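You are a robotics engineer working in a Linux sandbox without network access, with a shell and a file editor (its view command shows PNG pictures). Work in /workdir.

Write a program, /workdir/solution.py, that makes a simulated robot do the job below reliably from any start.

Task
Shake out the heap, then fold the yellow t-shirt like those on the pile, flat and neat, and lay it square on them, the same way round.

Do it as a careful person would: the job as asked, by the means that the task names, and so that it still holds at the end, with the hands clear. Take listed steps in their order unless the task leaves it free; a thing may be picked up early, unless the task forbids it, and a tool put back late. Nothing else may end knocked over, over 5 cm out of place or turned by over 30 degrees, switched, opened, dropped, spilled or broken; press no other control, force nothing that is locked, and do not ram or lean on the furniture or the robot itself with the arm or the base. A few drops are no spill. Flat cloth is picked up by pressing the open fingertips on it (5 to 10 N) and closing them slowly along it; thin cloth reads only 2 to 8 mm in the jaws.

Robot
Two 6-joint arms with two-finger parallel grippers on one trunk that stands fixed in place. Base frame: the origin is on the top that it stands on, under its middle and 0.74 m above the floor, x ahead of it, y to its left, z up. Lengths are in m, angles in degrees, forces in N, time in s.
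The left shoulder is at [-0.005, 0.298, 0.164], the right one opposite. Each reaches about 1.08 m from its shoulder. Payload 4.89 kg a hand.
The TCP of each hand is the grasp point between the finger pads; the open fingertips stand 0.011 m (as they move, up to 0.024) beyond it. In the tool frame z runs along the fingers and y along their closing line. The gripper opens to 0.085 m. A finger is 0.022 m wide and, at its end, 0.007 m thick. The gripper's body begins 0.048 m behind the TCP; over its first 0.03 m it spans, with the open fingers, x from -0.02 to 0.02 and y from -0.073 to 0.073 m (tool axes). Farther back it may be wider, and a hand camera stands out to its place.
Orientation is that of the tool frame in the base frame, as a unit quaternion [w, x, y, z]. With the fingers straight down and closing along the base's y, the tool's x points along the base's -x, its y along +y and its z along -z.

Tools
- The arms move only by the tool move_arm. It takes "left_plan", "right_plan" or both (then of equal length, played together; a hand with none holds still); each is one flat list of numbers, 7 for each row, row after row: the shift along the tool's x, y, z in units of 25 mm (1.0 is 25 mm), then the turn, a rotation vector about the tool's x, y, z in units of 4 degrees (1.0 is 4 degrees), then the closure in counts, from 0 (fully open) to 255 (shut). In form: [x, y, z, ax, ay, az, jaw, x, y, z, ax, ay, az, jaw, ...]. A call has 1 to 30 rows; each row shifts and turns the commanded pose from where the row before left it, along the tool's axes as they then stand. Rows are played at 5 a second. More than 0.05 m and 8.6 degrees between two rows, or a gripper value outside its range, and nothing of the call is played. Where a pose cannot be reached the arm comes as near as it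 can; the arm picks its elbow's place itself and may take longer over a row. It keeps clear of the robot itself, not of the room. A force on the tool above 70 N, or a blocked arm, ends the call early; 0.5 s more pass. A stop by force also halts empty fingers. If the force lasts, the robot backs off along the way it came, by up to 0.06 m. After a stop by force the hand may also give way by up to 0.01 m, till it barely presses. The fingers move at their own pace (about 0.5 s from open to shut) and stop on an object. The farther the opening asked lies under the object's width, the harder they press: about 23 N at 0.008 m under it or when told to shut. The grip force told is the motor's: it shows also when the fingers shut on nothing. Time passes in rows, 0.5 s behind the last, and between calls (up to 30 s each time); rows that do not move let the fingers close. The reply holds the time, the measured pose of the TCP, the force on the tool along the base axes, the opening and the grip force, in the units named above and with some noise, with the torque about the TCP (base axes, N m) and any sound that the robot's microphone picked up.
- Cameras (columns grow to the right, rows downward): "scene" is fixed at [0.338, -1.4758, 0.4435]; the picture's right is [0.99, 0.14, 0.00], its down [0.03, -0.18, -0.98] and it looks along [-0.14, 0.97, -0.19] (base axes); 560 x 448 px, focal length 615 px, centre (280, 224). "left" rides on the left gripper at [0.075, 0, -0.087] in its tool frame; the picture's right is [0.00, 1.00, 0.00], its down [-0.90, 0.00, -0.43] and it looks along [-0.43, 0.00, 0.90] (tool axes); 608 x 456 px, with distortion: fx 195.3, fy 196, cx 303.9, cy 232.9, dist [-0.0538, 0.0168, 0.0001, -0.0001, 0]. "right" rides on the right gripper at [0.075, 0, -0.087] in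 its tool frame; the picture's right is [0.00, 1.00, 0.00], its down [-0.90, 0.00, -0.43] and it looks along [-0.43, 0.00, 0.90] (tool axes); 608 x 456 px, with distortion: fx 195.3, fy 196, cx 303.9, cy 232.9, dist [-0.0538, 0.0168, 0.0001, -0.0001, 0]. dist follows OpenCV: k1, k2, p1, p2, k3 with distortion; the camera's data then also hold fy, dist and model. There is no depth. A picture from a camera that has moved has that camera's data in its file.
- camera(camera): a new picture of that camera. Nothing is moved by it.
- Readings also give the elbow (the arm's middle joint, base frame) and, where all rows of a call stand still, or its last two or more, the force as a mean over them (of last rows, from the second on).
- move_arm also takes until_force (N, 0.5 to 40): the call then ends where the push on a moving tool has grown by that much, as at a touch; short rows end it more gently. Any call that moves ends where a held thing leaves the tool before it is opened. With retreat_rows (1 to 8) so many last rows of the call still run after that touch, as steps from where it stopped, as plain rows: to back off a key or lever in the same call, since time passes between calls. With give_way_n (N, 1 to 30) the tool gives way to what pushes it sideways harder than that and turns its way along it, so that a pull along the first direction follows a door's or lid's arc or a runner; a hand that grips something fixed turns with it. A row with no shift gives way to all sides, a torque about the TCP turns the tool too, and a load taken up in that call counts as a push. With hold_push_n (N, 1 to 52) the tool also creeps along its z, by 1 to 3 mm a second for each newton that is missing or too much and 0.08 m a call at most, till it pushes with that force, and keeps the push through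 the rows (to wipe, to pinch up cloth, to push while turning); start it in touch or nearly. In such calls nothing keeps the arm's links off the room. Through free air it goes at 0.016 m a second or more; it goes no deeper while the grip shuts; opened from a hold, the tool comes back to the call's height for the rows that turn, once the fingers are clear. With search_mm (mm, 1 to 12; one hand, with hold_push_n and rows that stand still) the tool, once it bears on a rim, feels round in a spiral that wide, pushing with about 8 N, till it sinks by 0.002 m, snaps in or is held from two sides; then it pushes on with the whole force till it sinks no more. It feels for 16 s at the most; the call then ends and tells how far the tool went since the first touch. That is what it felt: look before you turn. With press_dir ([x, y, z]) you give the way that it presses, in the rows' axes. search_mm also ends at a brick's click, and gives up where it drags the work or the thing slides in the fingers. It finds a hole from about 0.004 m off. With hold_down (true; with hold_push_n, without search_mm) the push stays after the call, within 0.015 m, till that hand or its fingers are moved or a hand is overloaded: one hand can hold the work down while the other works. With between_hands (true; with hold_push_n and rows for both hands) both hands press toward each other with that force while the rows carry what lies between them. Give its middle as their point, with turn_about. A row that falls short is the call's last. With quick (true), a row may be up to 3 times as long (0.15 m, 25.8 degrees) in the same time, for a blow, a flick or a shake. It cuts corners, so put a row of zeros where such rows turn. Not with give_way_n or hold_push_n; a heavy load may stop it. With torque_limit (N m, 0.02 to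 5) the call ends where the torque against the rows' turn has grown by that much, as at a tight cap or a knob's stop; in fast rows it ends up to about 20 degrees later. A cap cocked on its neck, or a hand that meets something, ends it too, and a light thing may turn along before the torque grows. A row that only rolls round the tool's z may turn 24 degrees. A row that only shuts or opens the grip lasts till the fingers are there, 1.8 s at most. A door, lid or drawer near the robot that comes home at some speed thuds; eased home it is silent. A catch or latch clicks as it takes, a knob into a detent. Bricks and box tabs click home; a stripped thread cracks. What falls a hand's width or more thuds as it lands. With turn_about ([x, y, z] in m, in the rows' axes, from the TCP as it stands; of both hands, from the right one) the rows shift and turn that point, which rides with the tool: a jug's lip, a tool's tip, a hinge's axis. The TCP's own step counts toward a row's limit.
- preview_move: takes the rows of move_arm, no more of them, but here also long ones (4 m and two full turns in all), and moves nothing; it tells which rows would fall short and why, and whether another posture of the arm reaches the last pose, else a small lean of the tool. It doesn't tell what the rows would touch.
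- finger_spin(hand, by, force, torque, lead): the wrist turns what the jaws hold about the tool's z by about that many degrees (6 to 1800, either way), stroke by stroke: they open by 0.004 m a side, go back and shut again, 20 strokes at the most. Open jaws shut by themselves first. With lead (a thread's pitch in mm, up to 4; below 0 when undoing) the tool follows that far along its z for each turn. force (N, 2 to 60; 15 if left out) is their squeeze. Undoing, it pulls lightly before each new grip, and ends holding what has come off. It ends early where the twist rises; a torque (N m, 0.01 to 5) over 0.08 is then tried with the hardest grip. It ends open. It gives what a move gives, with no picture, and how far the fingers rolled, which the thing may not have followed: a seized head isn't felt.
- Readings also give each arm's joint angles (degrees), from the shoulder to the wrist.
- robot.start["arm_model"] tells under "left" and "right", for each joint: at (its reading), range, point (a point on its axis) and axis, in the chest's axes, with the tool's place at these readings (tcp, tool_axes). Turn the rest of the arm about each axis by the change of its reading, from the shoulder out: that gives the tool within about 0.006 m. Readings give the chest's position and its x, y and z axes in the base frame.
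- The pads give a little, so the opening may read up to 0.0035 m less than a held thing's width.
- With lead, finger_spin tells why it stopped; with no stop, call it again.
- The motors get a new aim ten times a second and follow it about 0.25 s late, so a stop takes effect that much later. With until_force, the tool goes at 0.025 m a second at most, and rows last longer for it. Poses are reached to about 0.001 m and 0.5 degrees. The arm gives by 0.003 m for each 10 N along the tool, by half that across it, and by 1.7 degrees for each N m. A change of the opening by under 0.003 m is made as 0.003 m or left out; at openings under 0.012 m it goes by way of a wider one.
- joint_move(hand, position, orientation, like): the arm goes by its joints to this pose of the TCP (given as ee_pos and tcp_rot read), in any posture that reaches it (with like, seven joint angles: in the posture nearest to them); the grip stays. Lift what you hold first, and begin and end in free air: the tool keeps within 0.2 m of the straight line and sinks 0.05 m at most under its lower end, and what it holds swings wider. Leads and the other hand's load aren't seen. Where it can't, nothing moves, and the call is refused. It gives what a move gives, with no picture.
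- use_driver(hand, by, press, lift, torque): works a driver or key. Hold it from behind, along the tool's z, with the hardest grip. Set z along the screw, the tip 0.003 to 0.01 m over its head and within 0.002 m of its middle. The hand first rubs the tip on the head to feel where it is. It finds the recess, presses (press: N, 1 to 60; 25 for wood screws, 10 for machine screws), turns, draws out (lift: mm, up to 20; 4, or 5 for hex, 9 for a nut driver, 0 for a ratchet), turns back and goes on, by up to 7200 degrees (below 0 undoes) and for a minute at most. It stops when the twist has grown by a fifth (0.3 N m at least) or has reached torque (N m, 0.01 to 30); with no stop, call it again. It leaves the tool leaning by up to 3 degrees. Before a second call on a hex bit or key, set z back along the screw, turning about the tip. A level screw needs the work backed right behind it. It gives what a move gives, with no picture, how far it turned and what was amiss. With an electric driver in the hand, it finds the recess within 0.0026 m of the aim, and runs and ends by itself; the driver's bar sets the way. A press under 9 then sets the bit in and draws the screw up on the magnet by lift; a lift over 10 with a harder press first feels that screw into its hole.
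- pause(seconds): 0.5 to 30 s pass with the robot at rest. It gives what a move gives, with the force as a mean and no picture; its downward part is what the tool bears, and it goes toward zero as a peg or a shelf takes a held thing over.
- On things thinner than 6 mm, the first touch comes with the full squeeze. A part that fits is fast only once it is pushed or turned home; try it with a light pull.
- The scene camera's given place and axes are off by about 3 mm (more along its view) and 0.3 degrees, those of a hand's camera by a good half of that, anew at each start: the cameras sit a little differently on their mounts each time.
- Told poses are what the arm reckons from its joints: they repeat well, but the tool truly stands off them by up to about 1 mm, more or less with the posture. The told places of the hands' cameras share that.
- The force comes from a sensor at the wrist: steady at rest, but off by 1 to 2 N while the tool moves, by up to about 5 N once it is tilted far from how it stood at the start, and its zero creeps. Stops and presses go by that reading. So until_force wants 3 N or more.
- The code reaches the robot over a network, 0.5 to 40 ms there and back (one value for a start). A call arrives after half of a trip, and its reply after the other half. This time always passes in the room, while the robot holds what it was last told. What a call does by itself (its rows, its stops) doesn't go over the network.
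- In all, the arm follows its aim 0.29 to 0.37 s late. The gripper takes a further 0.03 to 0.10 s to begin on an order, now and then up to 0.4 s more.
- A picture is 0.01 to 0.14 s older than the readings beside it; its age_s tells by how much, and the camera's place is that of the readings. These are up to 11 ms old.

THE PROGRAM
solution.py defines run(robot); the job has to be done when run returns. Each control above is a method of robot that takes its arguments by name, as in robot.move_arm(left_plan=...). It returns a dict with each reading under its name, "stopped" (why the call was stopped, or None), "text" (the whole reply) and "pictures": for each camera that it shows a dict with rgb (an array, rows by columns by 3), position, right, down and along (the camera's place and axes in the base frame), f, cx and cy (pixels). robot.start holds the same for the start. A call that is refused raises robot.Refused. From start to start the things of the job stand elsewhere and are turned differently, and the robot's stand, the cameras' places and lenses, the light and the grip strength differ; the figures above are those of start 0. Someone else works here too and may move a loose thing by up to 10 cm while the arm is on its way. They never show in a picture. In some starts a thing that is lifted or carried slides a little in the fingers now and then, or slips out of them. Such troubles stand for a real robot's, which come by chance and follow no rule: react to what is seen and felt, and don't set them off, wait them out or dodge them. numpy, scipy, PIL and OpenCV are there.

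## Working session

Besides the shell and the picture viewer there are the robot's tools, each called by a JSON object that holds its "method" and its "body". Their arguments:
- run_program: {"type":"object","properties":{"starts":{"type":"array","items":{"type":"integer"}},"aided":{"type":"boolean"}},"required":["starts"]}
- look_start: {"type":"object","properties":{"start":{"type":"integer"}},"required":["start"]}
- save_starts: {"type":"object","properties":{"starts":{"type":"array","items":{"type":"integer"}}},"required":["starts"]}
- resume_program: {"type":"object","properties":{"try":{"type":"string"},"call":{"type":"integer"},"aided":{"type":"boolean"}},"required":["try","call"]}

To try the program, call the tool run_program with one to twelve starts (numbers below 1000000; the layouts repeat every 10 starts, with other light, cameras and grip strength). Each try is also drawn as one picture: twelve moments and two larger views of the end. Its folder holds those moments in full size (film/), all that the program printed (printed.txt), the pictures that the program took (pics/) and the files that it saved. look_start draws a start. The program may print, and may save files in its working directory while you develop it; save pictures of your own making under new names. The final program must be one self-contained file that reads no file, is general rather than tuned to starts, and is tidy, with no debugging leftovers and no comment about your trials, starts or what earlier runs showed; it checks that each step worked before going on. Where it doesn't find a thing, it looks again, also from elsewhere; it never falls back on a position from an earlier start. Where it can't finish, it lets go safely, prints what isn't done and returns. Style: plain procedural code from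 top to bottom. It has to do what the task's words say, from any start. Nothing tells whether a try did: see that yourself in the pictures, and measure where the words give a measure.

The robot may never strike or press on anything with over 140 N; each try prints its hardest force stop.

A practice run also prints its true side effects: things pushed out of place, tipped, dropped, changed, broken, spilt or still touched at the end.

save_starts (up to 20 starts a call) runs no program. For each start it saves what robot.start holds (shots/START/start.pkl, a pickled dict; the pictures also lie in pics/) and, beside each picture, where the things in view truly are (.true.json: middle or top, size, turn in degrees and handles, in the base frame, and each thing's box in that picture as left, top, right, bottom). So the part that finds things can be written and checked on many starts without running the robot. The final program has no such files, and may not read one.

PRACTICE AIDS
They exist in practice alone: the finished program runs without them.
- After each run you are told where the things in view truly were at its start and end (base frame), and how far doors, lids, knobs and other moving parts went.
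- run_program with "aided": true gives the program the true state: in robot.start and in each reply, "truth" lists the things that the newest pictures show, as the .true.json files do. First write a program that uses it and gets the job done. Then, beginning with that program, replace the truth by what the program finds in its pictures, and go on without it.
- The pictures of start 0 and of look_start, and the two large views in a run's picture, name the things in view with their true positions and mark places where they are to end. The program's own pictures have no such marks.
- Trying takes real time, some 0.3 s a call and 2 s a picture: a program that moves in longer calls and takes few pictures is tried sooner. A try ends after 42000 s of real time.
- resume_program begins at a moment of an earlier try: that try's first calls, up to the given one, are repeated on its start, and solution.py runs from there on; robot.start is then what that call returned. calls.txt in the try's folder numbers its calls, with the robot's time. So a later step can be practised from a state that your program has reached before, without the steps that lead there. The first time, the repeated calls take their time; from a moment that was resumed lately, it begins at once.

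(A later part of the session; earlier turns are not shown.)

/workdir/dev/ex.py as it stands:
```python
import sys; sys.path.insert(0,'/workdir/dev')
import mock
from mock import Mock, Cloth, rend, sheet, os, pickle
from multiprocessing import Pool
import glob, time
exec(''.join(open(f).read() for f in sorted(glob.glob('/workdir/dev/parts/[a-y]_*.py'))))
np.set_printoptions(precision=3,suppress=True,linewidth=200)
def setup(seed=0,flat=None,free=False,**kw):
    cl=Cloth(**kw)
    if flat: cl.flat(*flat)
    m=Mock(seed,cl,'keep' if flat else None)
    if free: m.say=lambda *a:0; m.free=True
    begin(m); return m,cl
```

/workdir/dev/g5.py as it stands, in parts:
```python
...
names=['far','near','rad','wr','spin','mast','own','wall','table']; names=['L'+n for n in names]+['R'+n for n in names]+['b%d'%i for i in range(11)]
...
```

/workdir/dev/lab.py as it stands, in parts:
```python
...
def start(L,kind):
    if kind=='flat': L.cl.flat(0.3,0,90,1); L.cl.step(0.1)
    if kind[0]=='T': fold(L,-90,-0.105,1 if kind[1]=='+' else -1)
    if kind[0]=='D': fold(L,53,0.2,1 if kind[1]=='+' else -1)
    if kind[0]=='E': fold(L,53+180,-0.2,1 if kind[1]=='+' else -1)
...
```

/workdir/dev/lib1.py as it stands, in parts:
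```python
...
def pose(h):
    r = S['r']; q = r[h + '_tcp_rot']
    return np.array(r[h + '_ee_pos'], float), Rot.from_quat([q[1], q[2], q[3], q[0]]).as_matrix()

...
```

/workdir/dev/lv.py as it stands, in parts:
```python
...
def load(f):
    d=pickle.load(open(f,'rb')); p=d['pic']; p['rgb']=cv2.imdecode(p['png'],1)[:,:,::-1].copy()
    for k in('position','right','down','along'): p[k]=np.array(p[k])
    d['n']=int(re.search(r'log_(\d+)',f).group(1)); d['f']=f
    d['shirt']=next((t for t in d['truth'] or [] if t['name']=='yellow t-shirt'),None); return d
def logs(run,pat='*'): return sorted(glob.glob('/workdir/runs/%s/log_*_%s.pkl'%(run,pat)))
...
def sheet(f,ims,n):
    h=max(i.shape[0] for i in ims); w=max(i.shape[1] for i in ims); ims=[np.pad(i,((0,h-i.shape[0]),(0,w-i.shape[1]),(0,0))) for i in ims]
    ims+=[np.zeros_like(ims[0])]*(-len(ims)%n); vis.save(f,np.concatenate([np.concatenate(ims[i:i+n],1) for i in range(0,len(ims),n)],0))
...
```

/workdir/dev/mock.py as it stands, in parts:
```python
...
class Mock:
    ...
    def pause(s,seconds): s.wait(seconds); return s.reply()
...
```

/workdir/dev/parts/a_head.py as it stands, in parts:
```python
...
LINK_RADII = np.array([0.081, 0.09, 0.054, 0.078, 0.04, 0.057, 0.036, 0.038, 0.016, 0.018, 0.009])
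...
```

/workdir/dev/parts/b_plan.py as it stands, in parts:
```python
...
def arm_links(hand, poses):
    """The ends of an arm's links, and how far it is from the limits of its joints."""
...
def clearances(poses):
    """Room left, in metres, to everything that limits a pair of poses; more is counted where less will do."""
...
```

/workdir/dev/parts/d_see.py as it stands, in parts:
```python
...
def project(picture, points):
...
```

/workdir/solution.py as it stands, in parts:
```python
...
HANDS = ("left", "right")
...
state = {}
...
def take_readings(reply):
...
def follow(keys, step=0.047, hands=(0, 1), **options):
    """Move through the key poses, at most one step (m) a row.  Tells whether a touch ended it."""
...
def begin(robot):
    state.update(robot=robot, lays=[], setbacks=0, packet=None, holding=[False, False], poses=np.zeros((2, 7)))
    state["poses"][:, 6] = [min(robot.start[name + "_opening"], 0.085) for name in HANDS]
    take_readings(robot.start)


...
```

```bash
cd /workdir/runs; for k in 36 37 38 39 40 41; do echo == $k; grep -v truth 009_start$k/printed.txt | cut -c1-330 | head -22; done
```

```text
== 36
{'PACKET_STROKE': 0.0}
   2.0     9 #2      pile {'heading': -2.752, 'back': [0.017, 0.208], 'length': 0.213, 'width': 0.177, 'centre': [0.124, 0.203], 'ragged': 0.002, 'fill': 0.958}
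   2.0     9 #2   >> draw_onto_pile
   8.7    32 #4       take/pinch 3 | l [0.4682, -0.1087, 0.0527] F [-0.4, 0.8, 0.4] 0.0605 | r [0.3505, -0.1345, 0.0529] F [0.1, 0.0, 0.6] 0.0598
  11.2    44 #7       take/pinch 1 | l [0.468, -0.1087, 0.0193] F [-0.7, 1.0, 1.4] 0.0605 | r [0.3506, -0.134, 0.0193] F [0.3, 1.1, 2.0] 0.0598 stopped in row 1 (left hand): the force on the tool changed by as much as was asked; the commanded pose now lies on the row's line, as far along as the tool got
  13.2    55 #10      take/pinch 3 | l [0.4689, -0.1102, 0.0237] F [0.4, -3.1, 6.9] 0.0000 | r [0.3507, -0.1351, 0.0236] F [-1.0, -4.2, 7.6] 0.0000
  17.6    79 #13      draw_onto_pile 18 | l [0.4824, 0.2947, 0.047] F [-0.3, 0.7, -0.4] 0.0000 | r [0.3679, 0.2416, 0.0487] F [0.5, 0.8, 0.5] 0.0000
  21.8   102 #17      draw_onto_pile 17 | l [0.0347, 0.2548, 0.0775] F [0.9, 0.5, -0.9] 0.0000 | r [0.0344, 0.1341, 0.0758] F [0.9, 0.1, 1.4] 0.0000
  24.1   114 #21      draw_onto_pile/let_go 6 | l [0.0303, 0.2377, 0.1637] F [-0.5, 1.0, -1.3] 0.0160 | r [0.0412, 0.1198, 0.1628] F [0.2, 0.6, 1.4] 0.0160
  27.6   130 #26     on pile None
  27.6   130 #26  >> lay_by_hem [0.365, 0.11, 102.0] 1.0
  34.3   154 #28      take/pinch 4 | l [0.3219, -0.3283, 0.0227] F [-0.1, 0.5, 3.3] 0.0401 | r [0.5835, -0.2685, 0.0223] F [-0.1, 0.0, 0.2] 0.0401
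  36.3   165 #31      take/pinch 3 | l [0.3218, -0.3283, 0.0237] F [-0.8, 1.2, 2.5] 0.0000 | r [0.5837, -0.2688, 0.0237] F [0.0, 0.2, 0.1] 0.0000
  40.0   184 #34      lay_down/lift_and_shake 14 | l [0.3787, 0.0482, 0.4913] F [-0.8, 0.2, 0.2] 0.0000 | r [0.4375, -0.2166, 0.4937] F [0.1, -0.3, 0.1] 0.0000
  45.2   214 #38      lay_by_hem/lay_down 22 | l [0.4959, 0.1484, 0.3174] F [0.1, 0.5, -0.6] 0.0000 | r [0.2359, 0.0861, 0.3164] F [0.4, 0.4, 1.1] 0.0000
  50.3   242 #42      lay_by_hem/lay_down 21 | l [0.5813, -0.2519, 0.0307] F [-0.5, 0.8, -0.1] 0.0000 | r [0.3152, -0.3098, 0.0327] F [0.2, 0.7, 0.4] 0.0000
  52.6   255 #46      lay_down/let_go 5 | l [0.5853, -0.2764, 0.0935] F [-0.7, 0.3, -0.5] 0.0160 | r [0.3208, -0.3349, 0.0948] F [0.2, 0.0, 0.2] 0.0160
  56.1   272 #51  >> lay_by_hem [0.365, 0.11, 102.0] 0.0
  61.8   295 #53      take/pinch 4 | l [0.5827, -0.2687, 0.0224] F [-0.8, 0.1, 1.7] 0.0401 | r [0.3226, -0.3278, 0.0224] F [-1.5, -0.7, 5.0] 0.0401
  64.3   308 #56      take/pinch 3 | l [0.5827, -0.2688, 0.0237] F [0.2, 0.5, 1.9] 0.0000 | r [0.3225, -0.3272, 0.0239] F [-0.5, 0.3, 2.6] 0.0000
  67.7   328 #59      lay_down/lift_and_shake 13 | l [0.5346, -0.0553, 0.493] F [0.2, -0.3, -0.6] 0.0000 | r [0.2788, -0.1142, 0.4943] F [-0.2, -0.4, 0.0] 0.0000
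  71.9   355 #63      lay_by_hem/lay_down 17 | l [0.492, 0.1688, 0.4246] F [0.2, 0.0, 0.3] 0.0000 | r [0.2262, 0.1108, 0.4229] F [0.3, -0.1, -0.1] 0.0000
== 37
{'PACKET_STROKE': 0.02}
   2.1     9 #2      pile {'heading': 15.255, 'back': [0.015, 0.191], 'length': 0.217, 'width': 0.181, 'centre': [0.119, 0.22], 'ragged': 0.003, 'fill': 0.949}
   2.1     9 #2   >> draw_onto_pile
   8.6    32 #4       take/pinch 3 | l [0.4671, -0.1083, 0.0522] F [-0.1, 0.2, -0.2] 0.0605 | r [0.3509, -0.1341, 0.0534] F [-0.1, -0.8, 0.4] 0.0598
  11.1    42 #7       take/pinch 1 | l [0.4684, -0.1087, 0.0192] F [-0.1, -0.2, 0.3] 0.0605 | r [0.3503, -0.1337, 0.0199] F [0.0, 0.0, 2.1] 0.0598 stopped in row 1 (right hand): the force on the tool changed by as much as was asked; the commanded pose now lies on the row's line, as far along as the tool got
  12.8    53 #10      take/pinch 3 | l [0.4687, -0.11, 0.0236] F [1.4, -2.0, 5.7] 0.0000 | r [0.3507, -0.1345, 0.0242] F [-1.8, -4.4, 7.6] 0.0000
  18.0    80 #13      draw_onto_pile 21 | l [0.4838, 0.4167, 0.049] F [0.4, 0.4, 0.1] 0.0000 | r [0.3651, 0.3601, 0.0481] F [0.1, -0.3, 0.0] 0.0000
  22.9   106 #17      draw_onto_pile 20 | l [0.0176, 0.2417, 0.0763] F [0.2, -1.2, 0.8] 0.0000 | r [0.0531, 0.1296, 0.0767] F [0.6, 0.1, -0.5] 0.0000
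  25.0   118 #21      draw_onto_pile/let_go 5 | l [-0.0022, 0.2321, 0.1374] F [-0.1, -1.3, 0.1] 0.0161 | r [0.036, 0.1223, 0.1385] F [-0.1, -0.1, -1.0] 0.0161
  28.7   136 #26     on pile None
  28.7   136 #26  >> lay_by_hem [0.365, 0.11, 102.0] 1.0
  35.3   159 #28      take/pinch 4 | l [0.3227, -0.3279, 0.0223] F [0.0, 0.5, 1.8] 0.0409 | r [0.584, -0.2691, 0.0228] F [-0.2, -0.4, 1.8] 0.0399
  37.9   171 #31      take/pinch 3 | l [0.322, -0.3279, 0.0237] F [-0.2, 0.6, 1.9] 0.0000 | r [0.5843, -0.2686, 0.0245] F [-0.1, -0.2, -0.2] 0.0000
  41.4   190 #34      lay_down/lift_and_shake 14 | l [0.3794, 0.0495, 0.4917] F [0.0, 0.2, -0.4] 0.0000 | r [0.4371, -0.216, 0.4934] F [-0.2, 0.0, -0.5] 0.0000
  46.6   219 #38      lay_by_hem/lay_down 22 | l [0.4964, 0.1481, 0.3173] F [0.2, 0.1, -0.5] 0.0000 | r [0.2354, 0.0867, 0.3177] F [-0.6, 0.0, -1.7] 0.0000
  51.7   247 #42      lay_by_hem/lay_down 21 | l [0.5824, -0.2527, 0.0304] F [-0.3, 0.1, 0.4] 0.0000 | r [0.3151, -0.31, 0.0313] F [-0.5, 0.1, 0.5] 0.0000
  53.8   261 #46      lay_down/let_go 5 | l [0.5845, -0.2772, 0.0933] F [0.2, 0.1, -0.3] 0.0161 | r [0.3207, -0.3351, 0.0941] F [-0.3, 0.1, 0.2] 0.0161
  57.4   276 #51  >> lay_by_hem [0.365, 0.11, 102.0] 0.0
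  64.8   302 #53      take/pinch 4 | l [0.5828, -0.2691, 0.0221] F [1.5, -0.4, 3.7] 0.0403 | r [0.3225, -0.3274, 0.0226] F [-1.1, 0.5, 3.8] 0.0399
  66.5   310 #56      take/pinch 3 | l [0.5823, -0.2685, 0.0236] F [-0.9, 1.0, 4.4] 0.0000 | r [0.3225, -0.3278, 0.0241] F [-1.5, 0.4, 4.2] 0.0000
  70.1   330 #59      lay_down/lift_and_shake 13 | l [0.5353, -0.0571, 0.4931] F [0.0, 0.3, -0.6] 0.0000 | r [0.2791, -0.1122, 0.4933] F [-0.7, -0.3, -0.9] 0.0000
  74.3   355 #63      lay_by_hem/lay_down 17 | l [0.4917, 0.1683, 0.4232] F [0.1, 0.0, 0.0] 0.0000 | r [0.2265, 0.1104, 0.4231] F [-0.4, 0.0, 0.8] 0.0000
== 38
{'PACKET_STROKE': 0.0}
   1.5     7 #2      pile {'heading': -20.879, 'back': [0.05, 0.228], 'length': 0.213, 'width': 0.18, 'centre': [0.15, 0.189], 'ragged': 0.002, 'fill': 0.95}
   1.5     7 #2   >> draw_onto_pile
   7.9    29 #4       take/pinch 3 | l [0.4679, -0.1092, 0.053] F [-0.2, -0.2, 0.2] 0.0605 | r [0.351, -0.1336, 0.052] F [0.4, -0.5, 0.1] 0.0601
  10.3    41 #7       take/pinch 1 | l [0.4676, -0.1078, 0.0191] F [-0.4, -0.1, 0.2] 0.0605 | r [0.3506, -0.1332, 0.0199] F [-0.2, 1.3, 1.9] 0.0601 stopped in row 1 (right hand): the force on the tool changed by as much as was asked; the commanded pose now lies on the row's line, as far along as the tool got
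  12.3    52 #10      take/pinch 3 | l [0.4683, -0.1078, 0.0236] F [-2.4, 1.5, 6.3] 0.0000 | r [0.3506, -0.1344, 0.0242] F [-0.7, -4.7, 7.6] 0.0000
  16.5    74 #13      draw_onto_pile 17 | l [0.4549, 0.1913, 0.0486] F [0.2, 0.1, -0.2] 0.0000 | r [0.3503, 0.1365, 0.0515] F [-0.2, 0.2, 0.0] 0.0000
  20.1    93 #17      draw_onto_pile 17 | l [0.1201, 0.2541, 0.0849] F [0.1, 0.1, -0.1] 0.0000 | r [0.0713, 0.1476, 0.0876] F [0.3, 0.0, 0.4] 0.0000 right hand out of reach, approached as far as the arm can: row 14 (row 14: the arm would meet the robot's body; short by 0.005 m and 3.0 degrees)
  22.4   107 #21      draw_onto_pile/let_go 6 | l [0.1309, 0.2404, 0.171] F [-0.2, -0.1, -0.9] 0.0160 | r [0.0675, 0.1463, 0.1785] F [0.1, 0.7, -0.2] 0.0160
  25.9   125 #26     on pile None
  25.9   125 #26  >> lay_by_hem [0.365, 0.11, 102.0] 1.0
  32.8   149 #28      take/pinch 4 | l [0.3216, -0.3279, 0.0224] F [-0.6, 0.0, 2.9] 0.0408 | r [0.5838, -0.2688, 0.0229] F [-0.4, 0.0, 3.6] 0.0400
  35.4   162 #31      take/pinch 3 | l [0.3215, -0.3276, 0.024] F [-0.7, 0.1, 2.6] 0.0000 | r [0.5838, -0.269, 0.0244] F [-0.6, -0.3, 3.0] 0.0000
  39.0   181 #34      lay_down/lift_and_shake 14 | l [0.3774, 0.0482, 0.493] F [-0.4, 0.2, -0.2] 0.0000 | r [0.4392, -0.2168, 0.4937] F [0.1, -0.5, -0.3] 0.0000
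  44.2   208 #38      lay_by_hem/lay_down 22 | l [0.4978, 0.1477, 0.318] F [-0.5, 0.0, -0.3] 0.0000 | r [0.235, 0.0853, 0.316] F [0.8, -0.1, -0.3] 0.0000
  49.2   236 #42      lay_by_hem/lay_down 21 | l [0.579, -0.251, 0.0296] F [-0.5, 0.4, 0.5] 0.0000 | r [0.3165, -0.3086, 0.0319] F [-0.4, -0.5, 0.3] 0.0000
  51.3   248 #46      lay_down/let_go 5 | l [0.5832, -0.2754, 0.0925] F [0.0, 0.1, 0.4] 0.0160 | r [0.322, -0.3332, 0.0947] F [0.5, -0.4, -0.4] 0.0160
  54.8   267 #51  >> lay_by_hem [0.365, 0.11, 102.0] 0.0
  60.4   287 #53      take/pinch 4 | l [0.5831, -0.2691, 0.0222] F [-0.2, -0.4, 1.9] 0.0404 | r [0.3226, -0.3272, 0.0228] F [-0.7, 1.2, 3.3] 0.0400
  62.3   299 #56      take/pinch 3 | l [0.5831, -0.2686, 0.0239] F [-1.1, -0.8, 2.1] 0.0000 | r [0.3225, -0.3272, 0.0243] F [-0.5, 0.1, 2.5] 0.0000
  65.7   315 #59      lay_down/lift_and_shake 13 | l [0.5347, -0.0544, 0.4938] F [-0.6, 0.2, -0.4] 0.0000 | r [0.2763, -0.1143, 0.4946] F [0.2, -0.2, -0.4] 0.0000
  69.9   340 #63      lay_by_hem/lay_down 17 | l [0.4915, 0.1681, 0.4236] F [-0.4, 0.6, 0.9] 0.0000 | r [0.2265, 0.1116, 0.424] F [0.1, -0.3, 0.5] 0.0000
== 39
{'PACKET_STROKE': 0.02}
   2.1     9 #2      pile {'heading': 18.899, 'back': [0.015, 0.165], 'length': 0.215, 'width': 0.179, 'centre': [0.116, 0.199], 'ragged': 0.003, 'fill': 0.947}
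   2.1     9 #2   >> draw_onto_pile
   8.8    31 #4       take/pinch 3 | l [0.4681, -0.1081, 0.053] F [-0.4, -0.7, 0.2] 0.0604 | r [0.3499, -0.134, 0.0527] F [-0.2, -0.1, 0.8] 0.0600
  11.3    43 #7       take/pinch 1 | l [0.468, -0.1085, 0.0193] F [-0.7, -0.5, 1.4] 0.0604 | r [0.3502, -0.1337, 0.0195] F [-0.5, 0.6, 1.3] 0.0600 stopped in row 1 (left hand): the force on the tool changed by as much as was asked; the commanded pose now lies on the row's line, as far along as the tool got
  13.1    53 #10      take/pinch 3 | l [0.4686, -0.1095, 0.0238] F [-0.9, -4.1, 8.1] 0.0000 | r [0.351, -0.1352, 0.0239] F [-0.5, -3.8, 7.7] 0.0000
  18.3    80 #13      draw_onto_pile 22 | l [0.4665, 0.4253, 0.0473] F [-0.5, -1.0, -0.1] 0.0000 | r [0.3539, 0.3607, 0.0483] F [0.5, 0.4, 0.4] 0.0000
  23.4   107 #17      draw_onto_pile 21 | l [0.0112, 0.2179, 0.075] F [-4.3, -4.2, -2.9] 0.0000 | r [0.0558, 0.1099, 0.0806] F [3.6, 3.9, 3.3] 0.0000
  25.9   120 #21      draw_onto_pile/let_go 5 | l [-0.0067, 0.2101, 0.1376] F [-0.6, 0.0, 0.0] 0.0160 | r [0.0366, 0.1002, 0.1404] F [-0.5, -0.5, -0.4] 0.0160
  29.3   138 #26     on pile None
  29.3   138 #26  >> lay_by_hem [0.365, 0.11, 102.0] 1.0
  36.1   163 #28      take/pinch 4 | l [0.322, -0.3279, 0.0228] F [-0.1, 0.2, 2.2] 0.0405 | r [0.5837, -0.2679, 0.0226] F [-0.9, 0.1, 2.7] 0.0401
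  38.1   174 #31      take/pinch 3 | l [0.3219, -0.3282, 0.024] F [-0.8, 0.0, 3.3] 0.0000 | r [0.5835, -0.268, 0.0241] F [-0.7, -0.2, 2.7] 0.0000
  41.7   195 #34      lay_down/lift_and_shake 14 | l [0.3782, 0.0478, 0.4931] F [-0.3, -0.5, 0.1] 0.0000 | r [0.4371, -0.2166, 0.4945] F [0.4, -0.2, -1.0] 0.0000
  47.0   225 #38      lay_by_hem/lay_down 22 | l [0.4966, 0.1485, 0.3176] F [-0.6, -1.2, 0.2] 0.0000 | r [0.2346, 0.0863, 0.3164] F [-1.1, -0.6, -0.7] 0.0000
  52.0   255 #42      lay_by_hem/lay_down 21 | l [0.5825, -0.2529, 0.0308] F [-0.2, -0.8, 0.3] 0.0000 | r [0.3164, -0.3098, 0.032] F [-0.4, 0.2, -0.3] 0.0000
  54.2   268 #46      lay_down/let_go 5 | l [0.5849, -0.2772, 0.0932] F [-0.3, -1.1, -0.1] 0.0160 | r [0.3218, -0.3341, 0.0944] F [-0.7, 0.0, -0.4] 0.0160
  57.8   287 #51  >> lay_by_hem [0.365, 0.11, 102.0] 0.0
  63.7   309 #53      take/pinch 4 | l [0.5833, -0.269, 0.0229] F [-0.8, -1.4, 2.9] 0.0401 | r [0.3229, -0.3272, 0.0227] F [-1.2, 0.0, 4.5] 0.0401
  66.1   323 #56      take/pinch 3 | l [0.5831, -0.2687, 0.0239] F [-0.2, 0.0, 2.8] 0.0000 | r [0.3227, -0.3269, 0.0243] F [-0.8, 0.0, 3.8] 0.0000
  69.5   343 #59      lay_down/lift_and_shake 13 | l [0.534, -0.0547, 0.4935] F [-1.2, -1.4, -0.4] 0.0000 | r [0.279, -0.1136, 0.4946] F [-0.2, -0.3, -0.5] 0.0000
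  73.8   369 #63      lay_by_hem/lay_down 17 | l [0.4912, 0.1682, 0.4236] F [-0.1, -1.3, 0.3] 0.0000 | r [0.2262, 0.11, 0.4231] F [0.0, 0.7, 0.0] 0.0000
== 40
{'PACKET_STROKE': 0.0}
   2.0     9 #2      pile {'heading': -14.158, 'back': [0.049, 0.201], 'length': 0.213, 'width': 0.18, 'centre': [0.153, 0.175], 'ragged': 0.001, 'fill': 0.947}
   2.0     9 #2   >> draw_onto_pile
   8.3    31 #4       take/pinch 3 | l [0.4675, -0.1084, 0.0527] F [0.0, 0.0, 0.2] 0.0605 | r [0.3506, -0.1346, 0.053] F [-0.5, -0.3, 0.5] 0.0600
  10.7    42 #7       take/pinch 1 | l [0.4686, -0.1085, 0.0192] F [-0.2, 0.3, 0.2] 0.0605 | r [0.3503, -0.1344, 0.0201] F [-1.4, 1.0, 2.3] 0.0600 stopped in row 1 (right hand): the force on the tool changed by as much as was asked; the commanded pose now lies on the row's line, as far along as the tool got
  12.1    51 #10      take/pinch 3 | l [0.468, -0.1084, 0.0239] F [-0.3, 0.3, 0.9] 0.0000 | r [0.3509, -0.1347, 0.0241] F [-0.9, 0.7, 2.1] 0.0000 stops so far: 1, the hardest at 70 N stopped in row 2 (right hand): the force on the tool passed its limit at 70 N (the readings are from after the stop); the commanded pose is now the
  16.3    70 #13      draw_onto_pile 17 | l [0.4696, 0.211, 0.0504] F [0.3, 0.3, -1.2] 0.0000 | r [0.3674, 0.1526, 0.0509] F [0.0, -0.2, -0.1] 0.0000 stops so far: 1, the hardest at 70 N
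  20.3    91 #17      draw_onto_pile 16 | l [0.0818, 0.2437, 0.0789] F [-0.5, 0.4, 0.4] 0.0000 | r [0.0521, 0.1262, 0.077] F [-0.6, -0.5, -0.6] 0.0000 stops so far: 1, the hardest at 70 N
  22.6   102 #21      draw_onto_pile/let_go 6 | l [0.0838, 0.2315, 0.1673] F [-0.4, 0.6, -0.1] 0.0160 | r [0.0548, 0.115, 0.1647] F [-0.6, -0.3, -0.7] 0.0160 stops so far: 1, the hardest at 70 N
  26.0   119 #25      look/travel 13 | l [0.2726, 0.1498, 0.3604] F [-0.4, 0.5, 0.3] 0.0853 | r [0.4218, -0.5386, 0.3024] F [-0.4, 0.0, 0.3] 0.0400 stops so far: 1, the hardest at 70 N
  26.0   120 #26     on pile None
  26.0   120 #26  >> lay_by_hem [0.365, 0.11, 102.0] 1.0
  31.4   139 #27      take/travel 10 | l [0.3203, -0.3274, 0.1018] F [-0.3, 0.5, -0.2] 0.0400 | r [0.583, -0.2686, 0.1012] F [-1.0, 0.1, -0.3] 0.0400 stops so far: 1, the hardest at 70 N
  32.8   144 #28      take/pinch 4 | l [0.3217, -0.3283, 0.0228] F [-0.9, 1.1, 4.4] 0.0405 | r [0.5833, -0.2687, 0.023] F [-0.9, 0.6, 1.5] 0.0400 stops so far: 1, the hardest at 70 N
  35.2   157 #31      take/pinch 3 | l [0.3217, -0.3281, 0.0241] F [-0.4, 1.6, 3.1] 0.0000 | r [0.5838, -0.2691, 0.0246] F [-0.2, 0.1, -0.1] 0.0000 stops so far: 1, the hardest at 70 N
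  38.8   175 #34      lay_down/lift_and_shake 14 | l [0.3769, 0.0473, 0.493] F [-0.4, 0.5, -0.2] 0.0000 | r [0.4382, -0.2179, 0.4938] F [-0.8, 0.1, -0.3] 0.0000 stops so far: 1, the hardest at 70 N
  44.1   202 #38      lay_by_hem/lay_down 22 | l [0.496, 0.1482, 0.3163] F [-0.6, 0.5, -0.4] 0.0000 | r [0.2358, 0.0858, 0.3166] F [-0.7, 0.3, -1.1] 0.0000 stops so far: 1, the hardest at 70 N
  49.1   230 #42      lay_by_hem/lay_down 21 | l [0.5823, -0.2523, 0.0318] F [-0.5, 0.1, 0.3] 0.0000 | r [0.3157, -0.3096, 0.0326] F [-0.7, 0.0, -0.1] 0.0000 stops so far: 1, the hardest at 70 N
  51.2   244 #46      lay_down/let_go 5 | l [0.5854, -0.277, 0.0946] F [-0.1, 0.5, -1.0] 0.0160 | r [0.3221, -0.3342, 0.0944] F [-0.6, 0.2, 0.0] 0.0160 stops so far: 1, the hardest at 70 N
  54.7   262 #50      look/travel 13 | l [0.4626, -0.1, 0.4207] F [0.2, 0.2, 0.5] 0.0853 | r [0.4196, -0.5397, 0.3028] F [-0.3, 0.0, -0.2] 0.0400 stops so far: 1, the hardest at 70 N
  54.7   264 #51  >> lay_by_hem [0.365, 0.11, 102.0] 0.0
  58.9   278 #52      take/travel 7 | l [0.582, -0.2677, 0.1023] F [-0.1, 0.6, -0.5] 0.0405 | r [0.322, -0.3275, 0.1018] F [-0.6, 0.2, 0.1] 0.0400 stops so far: 1, the hardest at 70 N
== 41
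{'PACKET_STROKE': 0.02}
   1.6     7 #2      pile {'heading': -2.337, 'back': [0.004, 0.194], 'length': 0.215, 'width': 0.179, 'centre': [0.112, 0.19], 'ragged': 0.001, 'fill': 0.949}
   1.6     7 #2   >> draw_onto_pile
   8.2    30 #4       take/pinch 3 | l [0.4671, -0.1082, 0.0531] F [0.4, 0.4, 0.5] 0.0605 | r [0.3509, -0.1331, 0.0522] F [0.1, -0.7, 0.4] 0.0600
  10.7    41 #7       take/pinch 1 | l [0.468, -0.109, 0.0195] F [0.3, 1.4, 2.1] 0.0605 | r [0.35, -0.1343, 0.0201] F [0.6, 0.6, 2.4] 0.0600 stopped in row 1 (left hand): the force on the tool changed by as much as was asked; the commanded pose now lies on the row's line, as far along as the tool got
  12.7    52 #10      take/pinch 3 | l [0.4688, -0.1092, 0.0241] F [-1.7, 2.2, 7.2] 0.0000 | r [0.3501, -0.1347, 0.0238] F [0.0, -1.2, 7.1] 0.0000
  16.9    72 #13      draw_onto_pile 17 | l [0.4632, 0.2843, 0.045] F [0.2, 0.6, 0.3] 0.0000 | r [0.3581, 0.2264, 0.0471] F [0.5, -1.3, -0.2] 0.0000
  21.1    94 #17      draw_onto_pile 17 | l [0.0201, 0.2398, 0.0751] F [-0.7, 0.0, -0.3] 0.0000 | r [0.0243, 0.1249, 0.0777] F [0.3, -0.1, 0.7] 0.0000
  23.2   104 #21      draw_onto_pile/let_go 5 | l [-0.002, 0.238, 0.1371] F [0.1, -0.1, -0.5] 0.0160 | r [0.009, 0.1262, 0.1389] F [0.3, 0.6, -0.7] 0.0160
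  26.7   121 #26     on pile None
  26.7   121 #26  >> lay_by_hem [0.365, 0.11, 102.0] 1.0
  33.5   145 #28      take/pinch 4 | l [0.3213, -0.3286, 0.0231] F [0.3, 0.8, 4.4] 0.0403 | r [0.5839, -0.2679, 0.0228] F [-0.6, -0.6, 2.5] 0.0400
  36.4   160 #31      take/pinch 3 | l [0.3217, -0.3291, 0.0247] F [0.1, 0.2, 3.4] 0.0000 | r [0.5836, -0.2678, 0.024] F [0.1, 0.2, 2.3] 0.0000
  40.1   177 #34      lay_down/lift_and_shake 14 | l [0.3785, 0.0483, 0.4923] F [0.2, 0.1, -0.3] 0.0000 | r [0.4373, -0.2169, 0.4937] F [0.3, 0.1, -0.3] 0.0000
  45.4   203 #38      lay_by_hem/lay_down 22 | l [0.4956, 0.1479, 0.3175] F [0.2, -0.2, -0.4] 0.0000 | r [0.2363, 0.0863, 0.3164] F [0.2, -0.1, -0.1] 0.0000
  50.4   228 #42      lay_by_hem/lay_down 21 | l [0.5804, -0.2526, 0.0311] F [0.8, 0.4, 0.3] 0.0000 | r [0.3155, -0.3097, 0.032] F [0.5, -0.2, 0.5] 0.0000
  52.5   240 #46      lay_down/let_go 5 | l [0.5841, -0.2769, 0.0933] F [0.2, 0.2, -0.1] 0.0160 | r [0.3201, -0.3348, 0.095] F [0.3, -0.3, -0.5] 0.0160
  56.0   258 #51  >> lay_by_hem [0.365, 0.11, 102.0] 0.0
  61.8   279 #53      take/pinch 4 | l [0.5827, -0.2689, 0.0231] F [-0.4, 0.6, 4.3] 0.0403 | r [0.3222, -0.3265, 0.0227] F [0.2, -0.6, 2.0] 0.0400
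  64.1   293 #56      take/pinch 3 | l [0.5831, -0.2686, 0.0245] F [0.3, 0.6, 2.9] 0.0000 | r [0.3222, -0.3267, 0.0243] F [-0.2, 0.1, 0.5] 0.0000
  67.5   308 #59      lay_down/lift_and_shake 13 | l [0.5355, -0.054, 0.493] F [0.3, 0.1, -0.1] 0.0000 | r [0.2782, -0.1151, 0.4954] F [0.7, 0.7, 0.0] 0.0000
  71.8   329 #63      lay_by_hem/lay_down 17 | l [0.4903, 0.1675, 0.4248] F [0.2, 0.2, 0.8] 0.0000 | r [0.2268, 0.1116, 0.423] F [0.6, -0.2, 0.4] 0.0000
```

```bash
cd /workdir/dev; grep -l "stops so far" ../runs/*/printed.txt; grep -h -m1 "stops so far" ../runs/00[5-7]*/printed.txt | cut -c1-300; cat > t14.py <<'EOF'
from lv import *
import ex
from g5 import names
ims=[]
for k in range(36,42):
    run='009_start%d'%k
    fs=logs(run,'x-draw_onto_pile_*')
    d=load(fs[-1]); P=d['poses']; c=ex.clearances(P); o=np.argsort(c)[:4]
    print(k,P.round(3).tolist(),[(names[i],round(float(c[i]),3)) for i in o])
    if k in (38,39):
        for f in fs[-3:]:
            d=load(f); im=d['pic']['rgb']
            if 'scene' in f: im=cv2.resize(im[60:300,150:470],(608,456),interpolation=cv2.INTER_CUBIC)
            ims.append(im)
sheet('/tmp/a.png',ims,3)
EOF
python t14.py
```

```text
../runs/006_start13/printed.txt
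../runs/006_start21/printed.txt
../runs/006_start22/printed.txt
../runs/006_start23/printed.txt
../runs/009_start40/printed.txt
   >> stops so far: 1
   >> stops so far: 1
   >> stops so far: 1, the hardest at 90 N
   >> stops so far: 1
36 [[0.483, 0.292, 0.023, -150.269, 4.863, -2.241, 0.0], [0.374, 0.245, 0.026, 23.903, 2.473, -16.15, 0.0]] [('b6', 0.04), ('b5', 0.055), ('Lspin', 0.062), ('b7', 0.094)]
37 [[0.481, 0.417, 0.025, -141.097, -4.544, -4.599, 0.0], [0.373, 0.364, 0.026, 26.755, 0.389, -21.297, 0.0]] [('b1', 0.047), ('b6', 0.049), ('Lspin', 0.052), ('Rmast', 0.053)]
38 [[0.459, 0.187, 0.025, -147.982, 13.446, 1.887, 0.0], [0.353, 0.136, 0.028, 25.35, -3.792, -4.318, 0.0]] [('b6', 0.036), ('b5', 0.042), ('b7', 0.052), ('b9', 0.086)]
39 [[0.465, 0.42, 0.024, -134.382, 5.84, -12.55, 0.0], [0.36, 0.364, 0.025, 30.566, -1.032, -15.098, 0.0]] [('Lspin', 0.043), ('b1', 0.046), ('b2', 0.049), ('b6', 0.05)]
40 [[0.473, 0.208, 0.027, -146.471, 11.565, 3.363, 0.0], [0.369, 0.154, 0.027, 26.629, 2.673, -4.638, 0.0]] [('b6', 0.048), ('b7', 0.052), ('b5', 0.056), ('b9', 0.085)]
41 [[0.467, 0.282, 0.021, -147.779, 9.536, 4.9, 0.0], [0.359, 0.23, 0.023, 25.519, 7.049, -5.247, 0.0]] [('b6', 0.041), ('b5', 0.046), ('b7', 0.055), ('Lspin', 0.072)]
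```

```bash
cd /workdir/dev; sed -i "s/d=load(fs\[-1\]); P=/d=load(logs(run,'x-let_go_*')[0]); P=/" t14.py; python t14.py; grep -B3 -m1 "stops so far" ../runs/006_start{13,21,22,23}/printed.txt | cut -c1-330
```

```text
36 [[0.038, 0.265, 0.056, -94.467, 4.998, 24.724, 0.016], [0.031, 0.142, 0.053, 87.025, 9.001, -19.786, 0.016]] [('Lown', 0.036), ('Rmast', 0.037), ('b7', 0.038), ('b6', 0.044)]
37 [[0.019, 0.251, 0.054, -75.3, 9.162, 21.748, 0.016], [0.049, 0.135, 0.054, 104.928, 5.682, -15.103, 0.016]] [('b7', 0.035), ('Lown', 0.038), ('b6', 0.039), ('Rmast', 0.062)]
38 [[0.115, 0.263, 0.063, -104.515, -18.097, 19.298, 0.016], [0.075, 0.148, 0.064, 66.571, -8.302, -5.54, 0.016]] [('Rmast', 0.015), ('b6', 0.039), ('b5', 0.043), ('b7', 0.045)]
39 [[0.014, 0.224, 0.052, -69.788, 10.456, 10.805, 0.016], [0.053, 0.111, 0.057, 109.024, 5.089, -4.965, 0.016]] [('b7', 0.04), ('Lown', 0.042), ('b6', 0.046), ('Rmast', 0.056)]
40 [[0.081, 0.251, 0.056, -101.481, -6.415, 16.969, 0.016], [0.051, 0.133, 0.054, 76.544, 6.876, -14.935, 0.016]] [('Rmast', 0.035), ('b7', 0.039), ('b6', 0.042), ('Lown', 0.045)]
41 [[0.024, 0.248, 0.053, -91.68, 8.518, 19.31, 0.016], [0.02, 0.129, 0.054, 87.821, 10.303, -10.556, 0.016]] [('b7', 0.033), ('Rmast', 0.037), ('Lown', 0.038), ('b6', 0.043)]
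../runs/006_start13/printed.txt-{'left': (array([ 0.391, -0.299]), np.float64(-121.7594800848128)), 'right': (array([ 0.337, -0.365]), np.float64(53.711369577552745))}
../runs/006_start13/printed.txt-hover      t=107.9 real=6428  | l [0.3937, -0.2934, 0.0392] F [3.9, 28.4, 6.6] gap 0.0601  | r [0.336, -0.3703, 0.0348] F [-4.5, -29.5, -5.1] gap 0.0605
../runs/006_start13/printed.txt-touch      t=109.8 real=6725  | l [0.3932, -0.2963, 0.0264] F [5.9, 39.1, 18.4] gap 0.0620  | r [0.3376, -0.3684, 0.0222] F [-7.1, -40.1, 2.4] gap 0.0620
../runs/006_start13/printed.txt:   >> stops so far: 1
--
../runs/006_start21/printed.txt-   SHORT right 0.011 [ 0.329 -0.375  0.08 ] [-24.7, -28.7, 0.0, 150.8, 122.5, 86.7, -55.2]
../runs/006_start21/printed.txt-   >> left hand out of reach, approached as far as the arm can: row 1 (row 1: the arm would meet the other arm; short by 0.024 m and 2.0 degrees)
../runs/006_start21/printed.txt-   >> right hand out of reach, approached as far as the arm can: row 1 (row 1: the arm would meet the other arm; short by 0.023 m and 2.0 degrees)
../runs/006_start21/printed.txt:   >> stops so far: 1
--
../runs/006_start22/printed.txt-hover      t=86.3 real=5014  | l [0.5211, 0.0781, 0.0368] F [-0.5, -0.7, -0.4] gap 0.0600  | r [0.405, -0.0481, 0.0381] F [0.1, 0.0, 0.3] gap 0.0600
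../runs/006_start22/printed.txt-touch      t=87.2 real=5083  | l [0.5189, 0.0779, 0.0232] F [0.4, -0.7, 0.4] gap 0.0600  | r [0.408, -0.0488, 0.0224] F [0.4, 0.0, 0.8] gap 0.0600
../runs/006_start22/printed.txt-shut       t=90.8 real=5452  | l [0.5186, 0.0768, 0.0275] F [-2.0, -2.1, 7.0] gap 0.0040  | r [0.4094, -0.0478, 0.0267] F [2.3, 1.6, 8.6] gap 0.0055
../runs/006_start22/printed.txt:   >> stops so far: 1, the hardest at 90 N
--
../runs/006_start23/printed.txt-   SHORT right 0.048 [0.488 0.004 0.08 ] [28.0, 18.2, 0.0, 106.8, 125.5, 89.2, 45.8]
../runs/006_start23/printed.txt-   >> left hand out of reach, approached as far as the arm can: row 1 (row 1: the arm would meet the other arm; short by 0.025 m and 2.0 degrees)
../runs/006_start23/printed.txt-   >> right hand out of reach, approached as far as the arm can: row 1 (row 1: the arm would meet the other arm; short by 0.036 m and 1.0 degrees)
../runs/006_start23/printed.txt:   >> stops so far: 1
```

View /tmp/a.png

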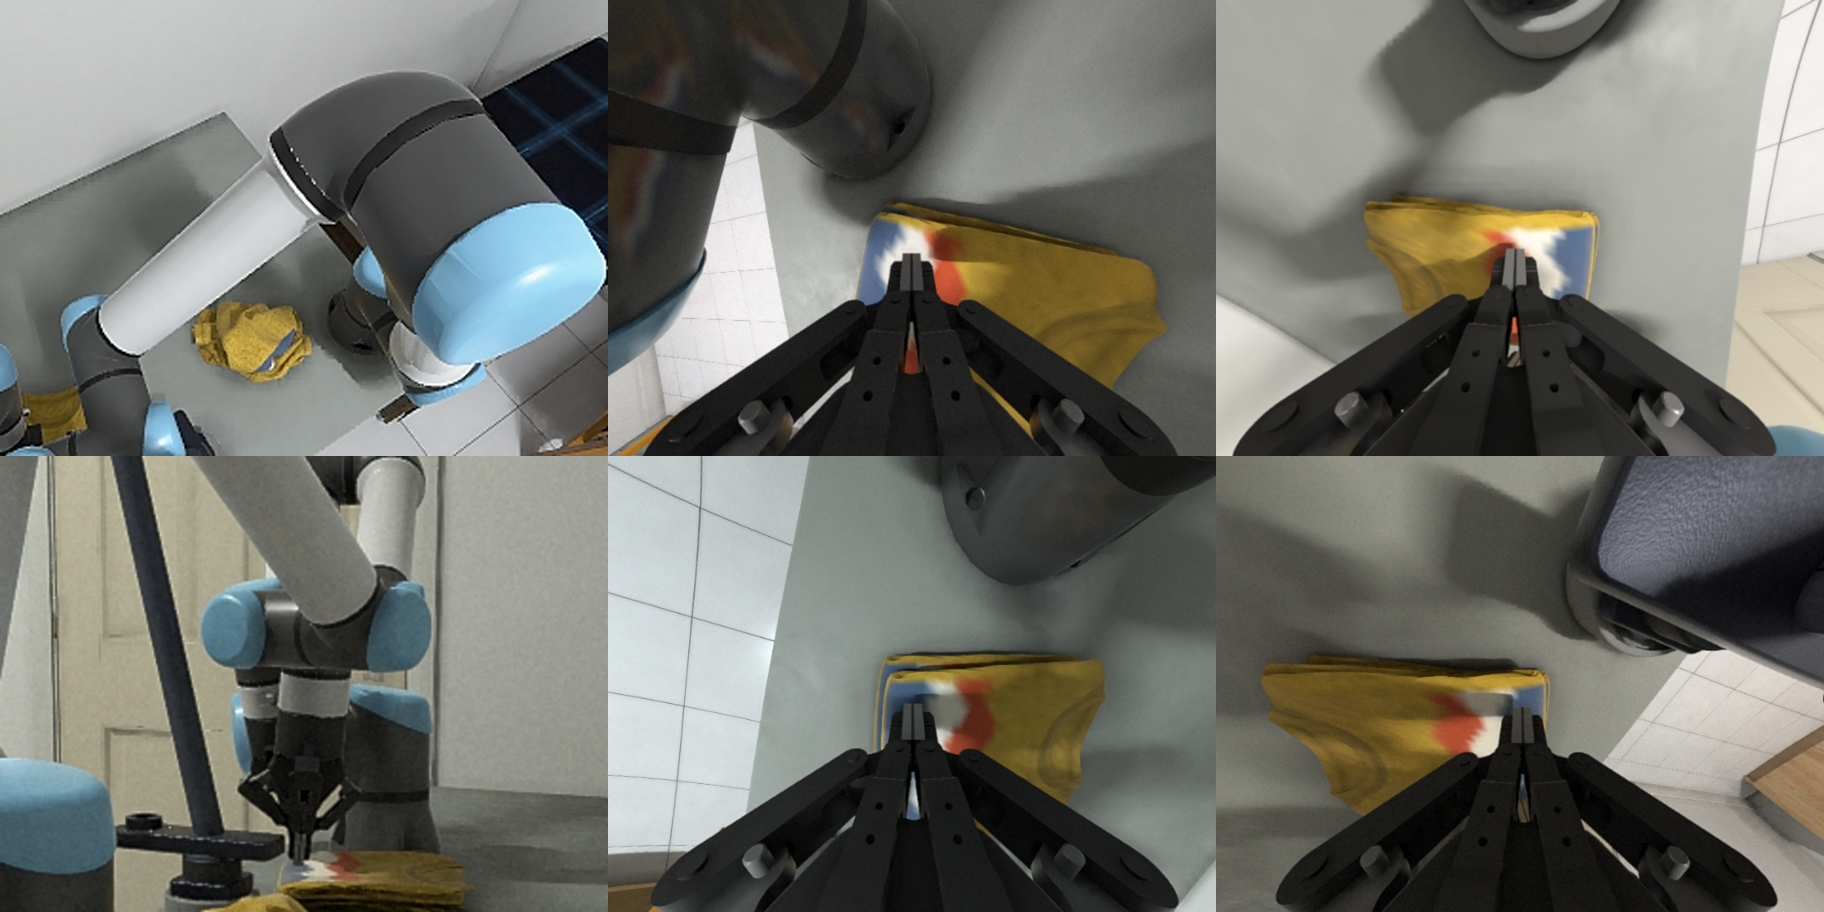

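```bash
cd /workdir/dev; cat > t15.py <<'EOF'
from lv import *
import ex
np.set_printoptions(precision=3,suppress=True,linewidth=200)
d=load(logs('009_start39','x-let_go_*')[0]); P=d['poses']; P[:,6]=0
A=[ex.arm_links(h,P[h])[0] for h in (0,1)]
for h in (0,1): print(h); print(A[h].reshape(-1,6))
T=np.linspace(0,1,40)[:,None]; R=[]
for i in range(11):
    for j in range(11):
        a=A[0][i,0]+(A[0][i,1]-A[0][i,0])*T; b=A[1][j,0]+(A[1][j,1]-A[1][j,0])*T; D=a[:,None]-b; n=np.linalg.norm(D,axis=-1); k=np.unravel_index(n.argmin(),n.shape)
        R.append((round(n[k]-ex.LINK_RADII[i]-ex.LINK_RADII[j],3),i,j,(D[k]/n[k]).round(2).tolist()))
for r in sorted(R)[:8]: print(r)
EOF
python t15.py; ls ../runs/009_start39 | head -30; sed -n 1,40p ../runs/009_start39/calls.txt | cut -c1-200
```

```text
0
[[ 0.06   0.42   0.     0.06   0.42   0.183]
 [ 0.048  0.417  0.164 -0.076  0.387  0.164]
 [-0.075  0.387  0.164 -0.121  0.574  0.543]
 [-0.16   0.565  0.543 -0.008  0.602  0.543]
 [ 0.014  0.607  0.543  0.092  0.288  0.329]
 [ 0.092  0.288  0.329 -0.014  0.262  0.329]
 [-0.045  0.285  0.336 -0.015  0.161  0.309]
 [-0.018  0.154  0.337 -0.001  0.19   0.19 ]
 [-0.026  0.267  0.186 -0.021  0.247  0.193]
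 [ 0.037  0.214  0.143 -0.028  0.192  0.131]
 [ 0.014  0.221  0.064  0.011  0.22   0.063]]
1
[[ 0.06  -0.42   0.     0.06  -0.42   0.183]
 [ 0.049 -0.416  0.164 -0.073 -0.378  0.164]
 [-0.073 -0.378  0.164 -0.041 -0.279  0.576]
 [-0.079 -0.267  0.576  0.069 -0.314  0.576]
 [ 0.091 -0.321  0.576  0.181 -0.039  0.319]
 [ 0.181 -0.039  0.319  0.077 -0.006  0.319]
 [ 0.043 -0.028  0.319  0.083  0.097  0.321]
 [ 0.086  0.096  0.35   0.069  0.104  0.199]
 [ 0.093  0.03   0.173  0.088  0.048  0.185]
 [ 0.03   0.095  0.147  0.096  0.118  0.141]
 [ 0.053  0.11   0.069  0.056  0.111  0.069]]
(np.float64(0.034), 7, 7, [-0.66, 0.74, 0.09])
(np.float64(0.04), 6, 7, [-0.83, 0.55, 0.12])
(np.float64(0.042), 7, 6, [-0.86, 0.51, 0.04])
(np.float64(0.045), 6, 6, [-0.83, 0.54, -0.1])
(np.float64(0.053), 7, 9, [-0.29, 0.87, 0.39])
(np.float64(0.071), 9, 7, [-0.25, 0.86, -0.44])
(np.float64(0.074), 9, 9, [-0.34, 0.94, -0.0])
(np.float64(0.088), 5, 7, [-0.24, 0.97, 0.08])
calls.txt
film
film.png
log_002_look_left.pkl
log_005_x-pinch_left.pkl
log_006_x-pinch_right.pkl
log_008_x-pinch_left.pkl
log_009_x-pinch_right.pkl
log_011_x-pinch_left.pkl
log_012_x-pinch_right.pkl
log_014_x-draw_onto_pile_scene.pkl
log_015_x-draw_onto_pile_left.pkl
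log_016_x-draw_onto_pile_right.pkl
log_018_x-draw_onto_pile_scene.pkl
log_019_x-draw_onto_pile_left.pkl
log_020_x-draw_onto_pile_right.pkl
log_022_x-let_go_scene.pkl
log_023_x-let_go_left.pkl
log_024_x-let_go_right.pkl
log_026_look_left.pkl
log_029_x-pinch_left.pkl
log_030_x-pinch_right.pkl
log_032_x-pinch_left.pkl
log_033_x-pinch_right.pkl
log_035_x-lift_and_shake_scene.pkl
log_036_x-lift_and_shake_left.pkl
log_037_x-lift_and_shake_right.pkl
log_039_x-lay_down_scene.pkl
log_040_x-lay_down_left.pkl
log_041_x-lay_down_right.pkl
1 2.1 s move_arm
2 2.1 s camera
3 7.6 s move_arm
4 8.8 s move_arm
5 8.8 s camera
6 8.9 s camera
7 11.3 s move_arm
8 11.3 s camera
9 11.4 s camera
10 13.1 s move_arm
11 13.1 s camera
12 13.2 s camera
13 18.3 s move_arm
14 18.3 s camera
15 18.4 s camera
16 18.5 s camera
17 23.4 s move_arm
18 23.4 s camera
19 23.5 s camera
20 23.6 s camera
21 25.9 s move_arm
22 25.9 s camera
23 26.0 s camera
24 26.0 s camera
25 29.3 s move_arm
26 29.4 s camera
27 34.7 s move_arm
28 36.1 s move_arm
29 36.1 s camera
30 36.2 s camera
31 38.1 s move_arm
32 38.1 s camera
33 38.2 s camera
34 41.7 s move_arm
35 41.7 s camera
36 41.8 s camera
37 41.9 s camera
38 47.0 s move_arm
39 47.0 s camera
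40 47.1 s camera
```

```bash
cd /workdir/dev; cat parts/[a-f]_*.py > ../solution.py; cat >> ../solution.py <<'EOF'

def run(robot):
    begin(robot); state['poses'][:, 6] = 0; take_readings(robot.start)
    def show(r): print(r['clock'], *[(r[h + '_ee_pos'], r[h + '_contact_force'], r[h + '_torque']) for h in HANDS])
    show(robot.start); print(robot.start['text']); show(robot.pause(seconds=1))
    for _ in range(3):
        p = state['poses'].copy(); p[0, 5] += 1.5; p[1, 5] -= 1.5; follow([p]); show(robot.pause(seconds=1))
EOF
```

```text
(no output)
```

{"method": "resume_program", "body": {"try": "009_start39", "call": 17, "aided": true}}

```text
start 39: the program ran to its end; ended at 32 s after 7 calls; force stops 0; side effects: none; picture: runs/010_start39/film.png
truly, at the start (base frame, m): yellow t-shirt middle [0.137, -0.201, 0.03], its own corners (two of the hem, then the upper outer ends) [[0.145, -0.272, 0.002], [0.139, -0.217, 0.001], [0.239, -0.165, 0.001], [0.062, -0.261, 0.001]], the middle of its top edge [0.164, -0.114, 0.004], 20% lying open
truly, at the end (base frame, m): yellow t-shirt middle [0.137, -0.201, 0.03], its own corners (two of the hem, then the upper outer ends) [[0.145, -0.272, 0.002], [0.139, -0.217, 0.001], [0.239, -0.165, 0.001], [0.062, -0.261, 0.001]], the middle of its top edge [0.164, -0.114, 0.004], 20% lying open; folded yellow t-shirt middle [0.117, 0.197, 0.031], turned -72.0 degrees; folded yellow t-shirt middle [0.115, 0.204, 0.01], turned -75.0 degrees
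23.4 ([0.0114, 0.2181, 0.075], [-4.3, -4.2, -2.9], [0.61, -0.34, -0.34]) ([0.0558, 0.1096, 0.0806], [3.6, 3.9, 3.3], [-0.23, 0.37, -0.27])
clock: 23.4
left_ee_pos: [0.0114, 0.2181, 0.075]
left_tcp_rot: [-0.025, 0.574, 0.808, 0.128]
left_contact_force: [-4.3, -4.2, -2.9]
left_torque: [0.61, -0.34, -0.34]
left_opening: 0.0
left_grip_force: 31.4
left_joint angles: [76.2, -27.0, 0.0, 150.0, 111.0, 99.1, 6.3]
left_elbow: [0.0069, 0.606, 0.543]
right_ee_pos: [0.0558, 0.1096, 0.0806]
right_tcp_rot: [0.011, 0.814, -0.578, -0.061]
right_contact_force: [3.6, 3.9, 3.3]
right_torque: [-0.23, 0.37, -0.27]
right_opening: 0.0
right_grip_force: 33.1
right_joint angles: [72.4, 14.1, 0.0, 116.9, 131.9, 82.9, -36.8]
right_elbow: [0.0849, -0.319, 0.5759]
left joints allow a turn about the tool's z of: [180.0, -170.0]
right joints allow a turn about the tool's z of: [210.0, -130.0]
chest position: [0.0001, 0.0, 0.164]
chest axes: [[1.0, 0.0, 0.0], [0.0, 1.0, 0.0], [0.0, 0.0, 1.0]]
24.9 ([0.011, 0.2179, 0.0746], [-5.1, -4.3, -2.6], [0.61, -0.41, -0.42]) ([0.0557, 0.1094, 0.0801], [4.5, 4.3, 3.0], [-0.26, 0.46, -0.31])
27.3 ([0.0109, 0.2165, 0.0754], [-5.5, -4.4, 1.2], [0.35, -0.53, -0.47]) ([0.0555, 0.1087, 0.0791], [5.2, 4.0, -0.7], [-0.38, 0.46, -0.3])
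29.7 ([0.0125, 0.2166, 0.0752], [-0.4, 0.0, 0.4], [-0.03, -0.07, 0.01]) ([0.0557, 0.107, 0.0786], [-0.8, -0.5, -0.5], [0.1, -0.08, -0.04])
32.0 ([0.0128, 0.2156, 0.0754], [-0.7, 0.9, 1.4], [-0.19, -0.1, 0.0]) ([0.056, 0.1062, 0.078], [-0.4, -1.4, -1.5], [0.13, -0.08, -0.03])
```

```bash
cd /workdir/dev; cat > t16.py <<'EOF'
from lv import *
import ex
ims=[]
for run,pat,k,h in (('009_start39','x-lift_and_shake_scene',1,1),('009_start39','x-let_go_scene',1,1),('009_start36','x-let_go_scene',1,1),('009_start41','x-let_go_scene',1,1),('009_start37','x-let_go_scene',1,1),('009_start40','x-let_go_scene',1,1),('009_start39','x-draw_onto_pile_scene',0,1),('009_start41','end_scene',0,1)):
    fs=logs(run,pat); d=load(fs[k]); nxt=[f for f in logs(run) if f>fs[k] and 'scene' not in f]
    later=[load(f) for f in nxt[:3]]; pose=later[-1]['poses'][h] if later else d['poses'][h]
    if 'end' in pat: pose=d['poses'][h]
    u=vis.project(d['pic'],pose[:3]+[0,0,0.13]); print(run,pose.round(2),u)
    ims.append(cv2.resize(cv2.getRectSubPix(d['pic']['rgb'],(150,150),tuple(map(float,u))),(450,450),interpolation=cv2.INTER_CUBIC))
sheet('/tmp/a.png',ims,4)
EOF
python t16.py
```

```text
009_start39 [ 0.28 -0.11  0.47 11.84  0.32  4.23  0.  ] [397.437 -36.739]
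009_start39 [ 0.42 -0.54  0.28 25.07  0.04 -0.36  0.04] [445.044  55.592]
009_start36 [ 0.42 -0.54  0.28 25.07  0.05  0.22  0.04] [405.25  101.416]
009_start41 [ 0.42 -0.54  0.28 25.07 -0.04  0.36  0.04] [420.654 232.169]
009_start37 [ 0.42 -0.54  0.28 24.96 -0.04  0.36  0.04] [364.702 122.481]
009_start40 [ 0.42 -0.54  0.28 25.07 -0.02 -0.11  0.04] [128.986 549.994]
009_start39 [  0.36   0.36   0.03  30.57  -1.03 -15.1    0.  ] [476.463 219.61 ]
009_start41 [ 0.42 -0.54  0.28 24.82 -0.2   0.16  0.04] [419.396 232.262]
```

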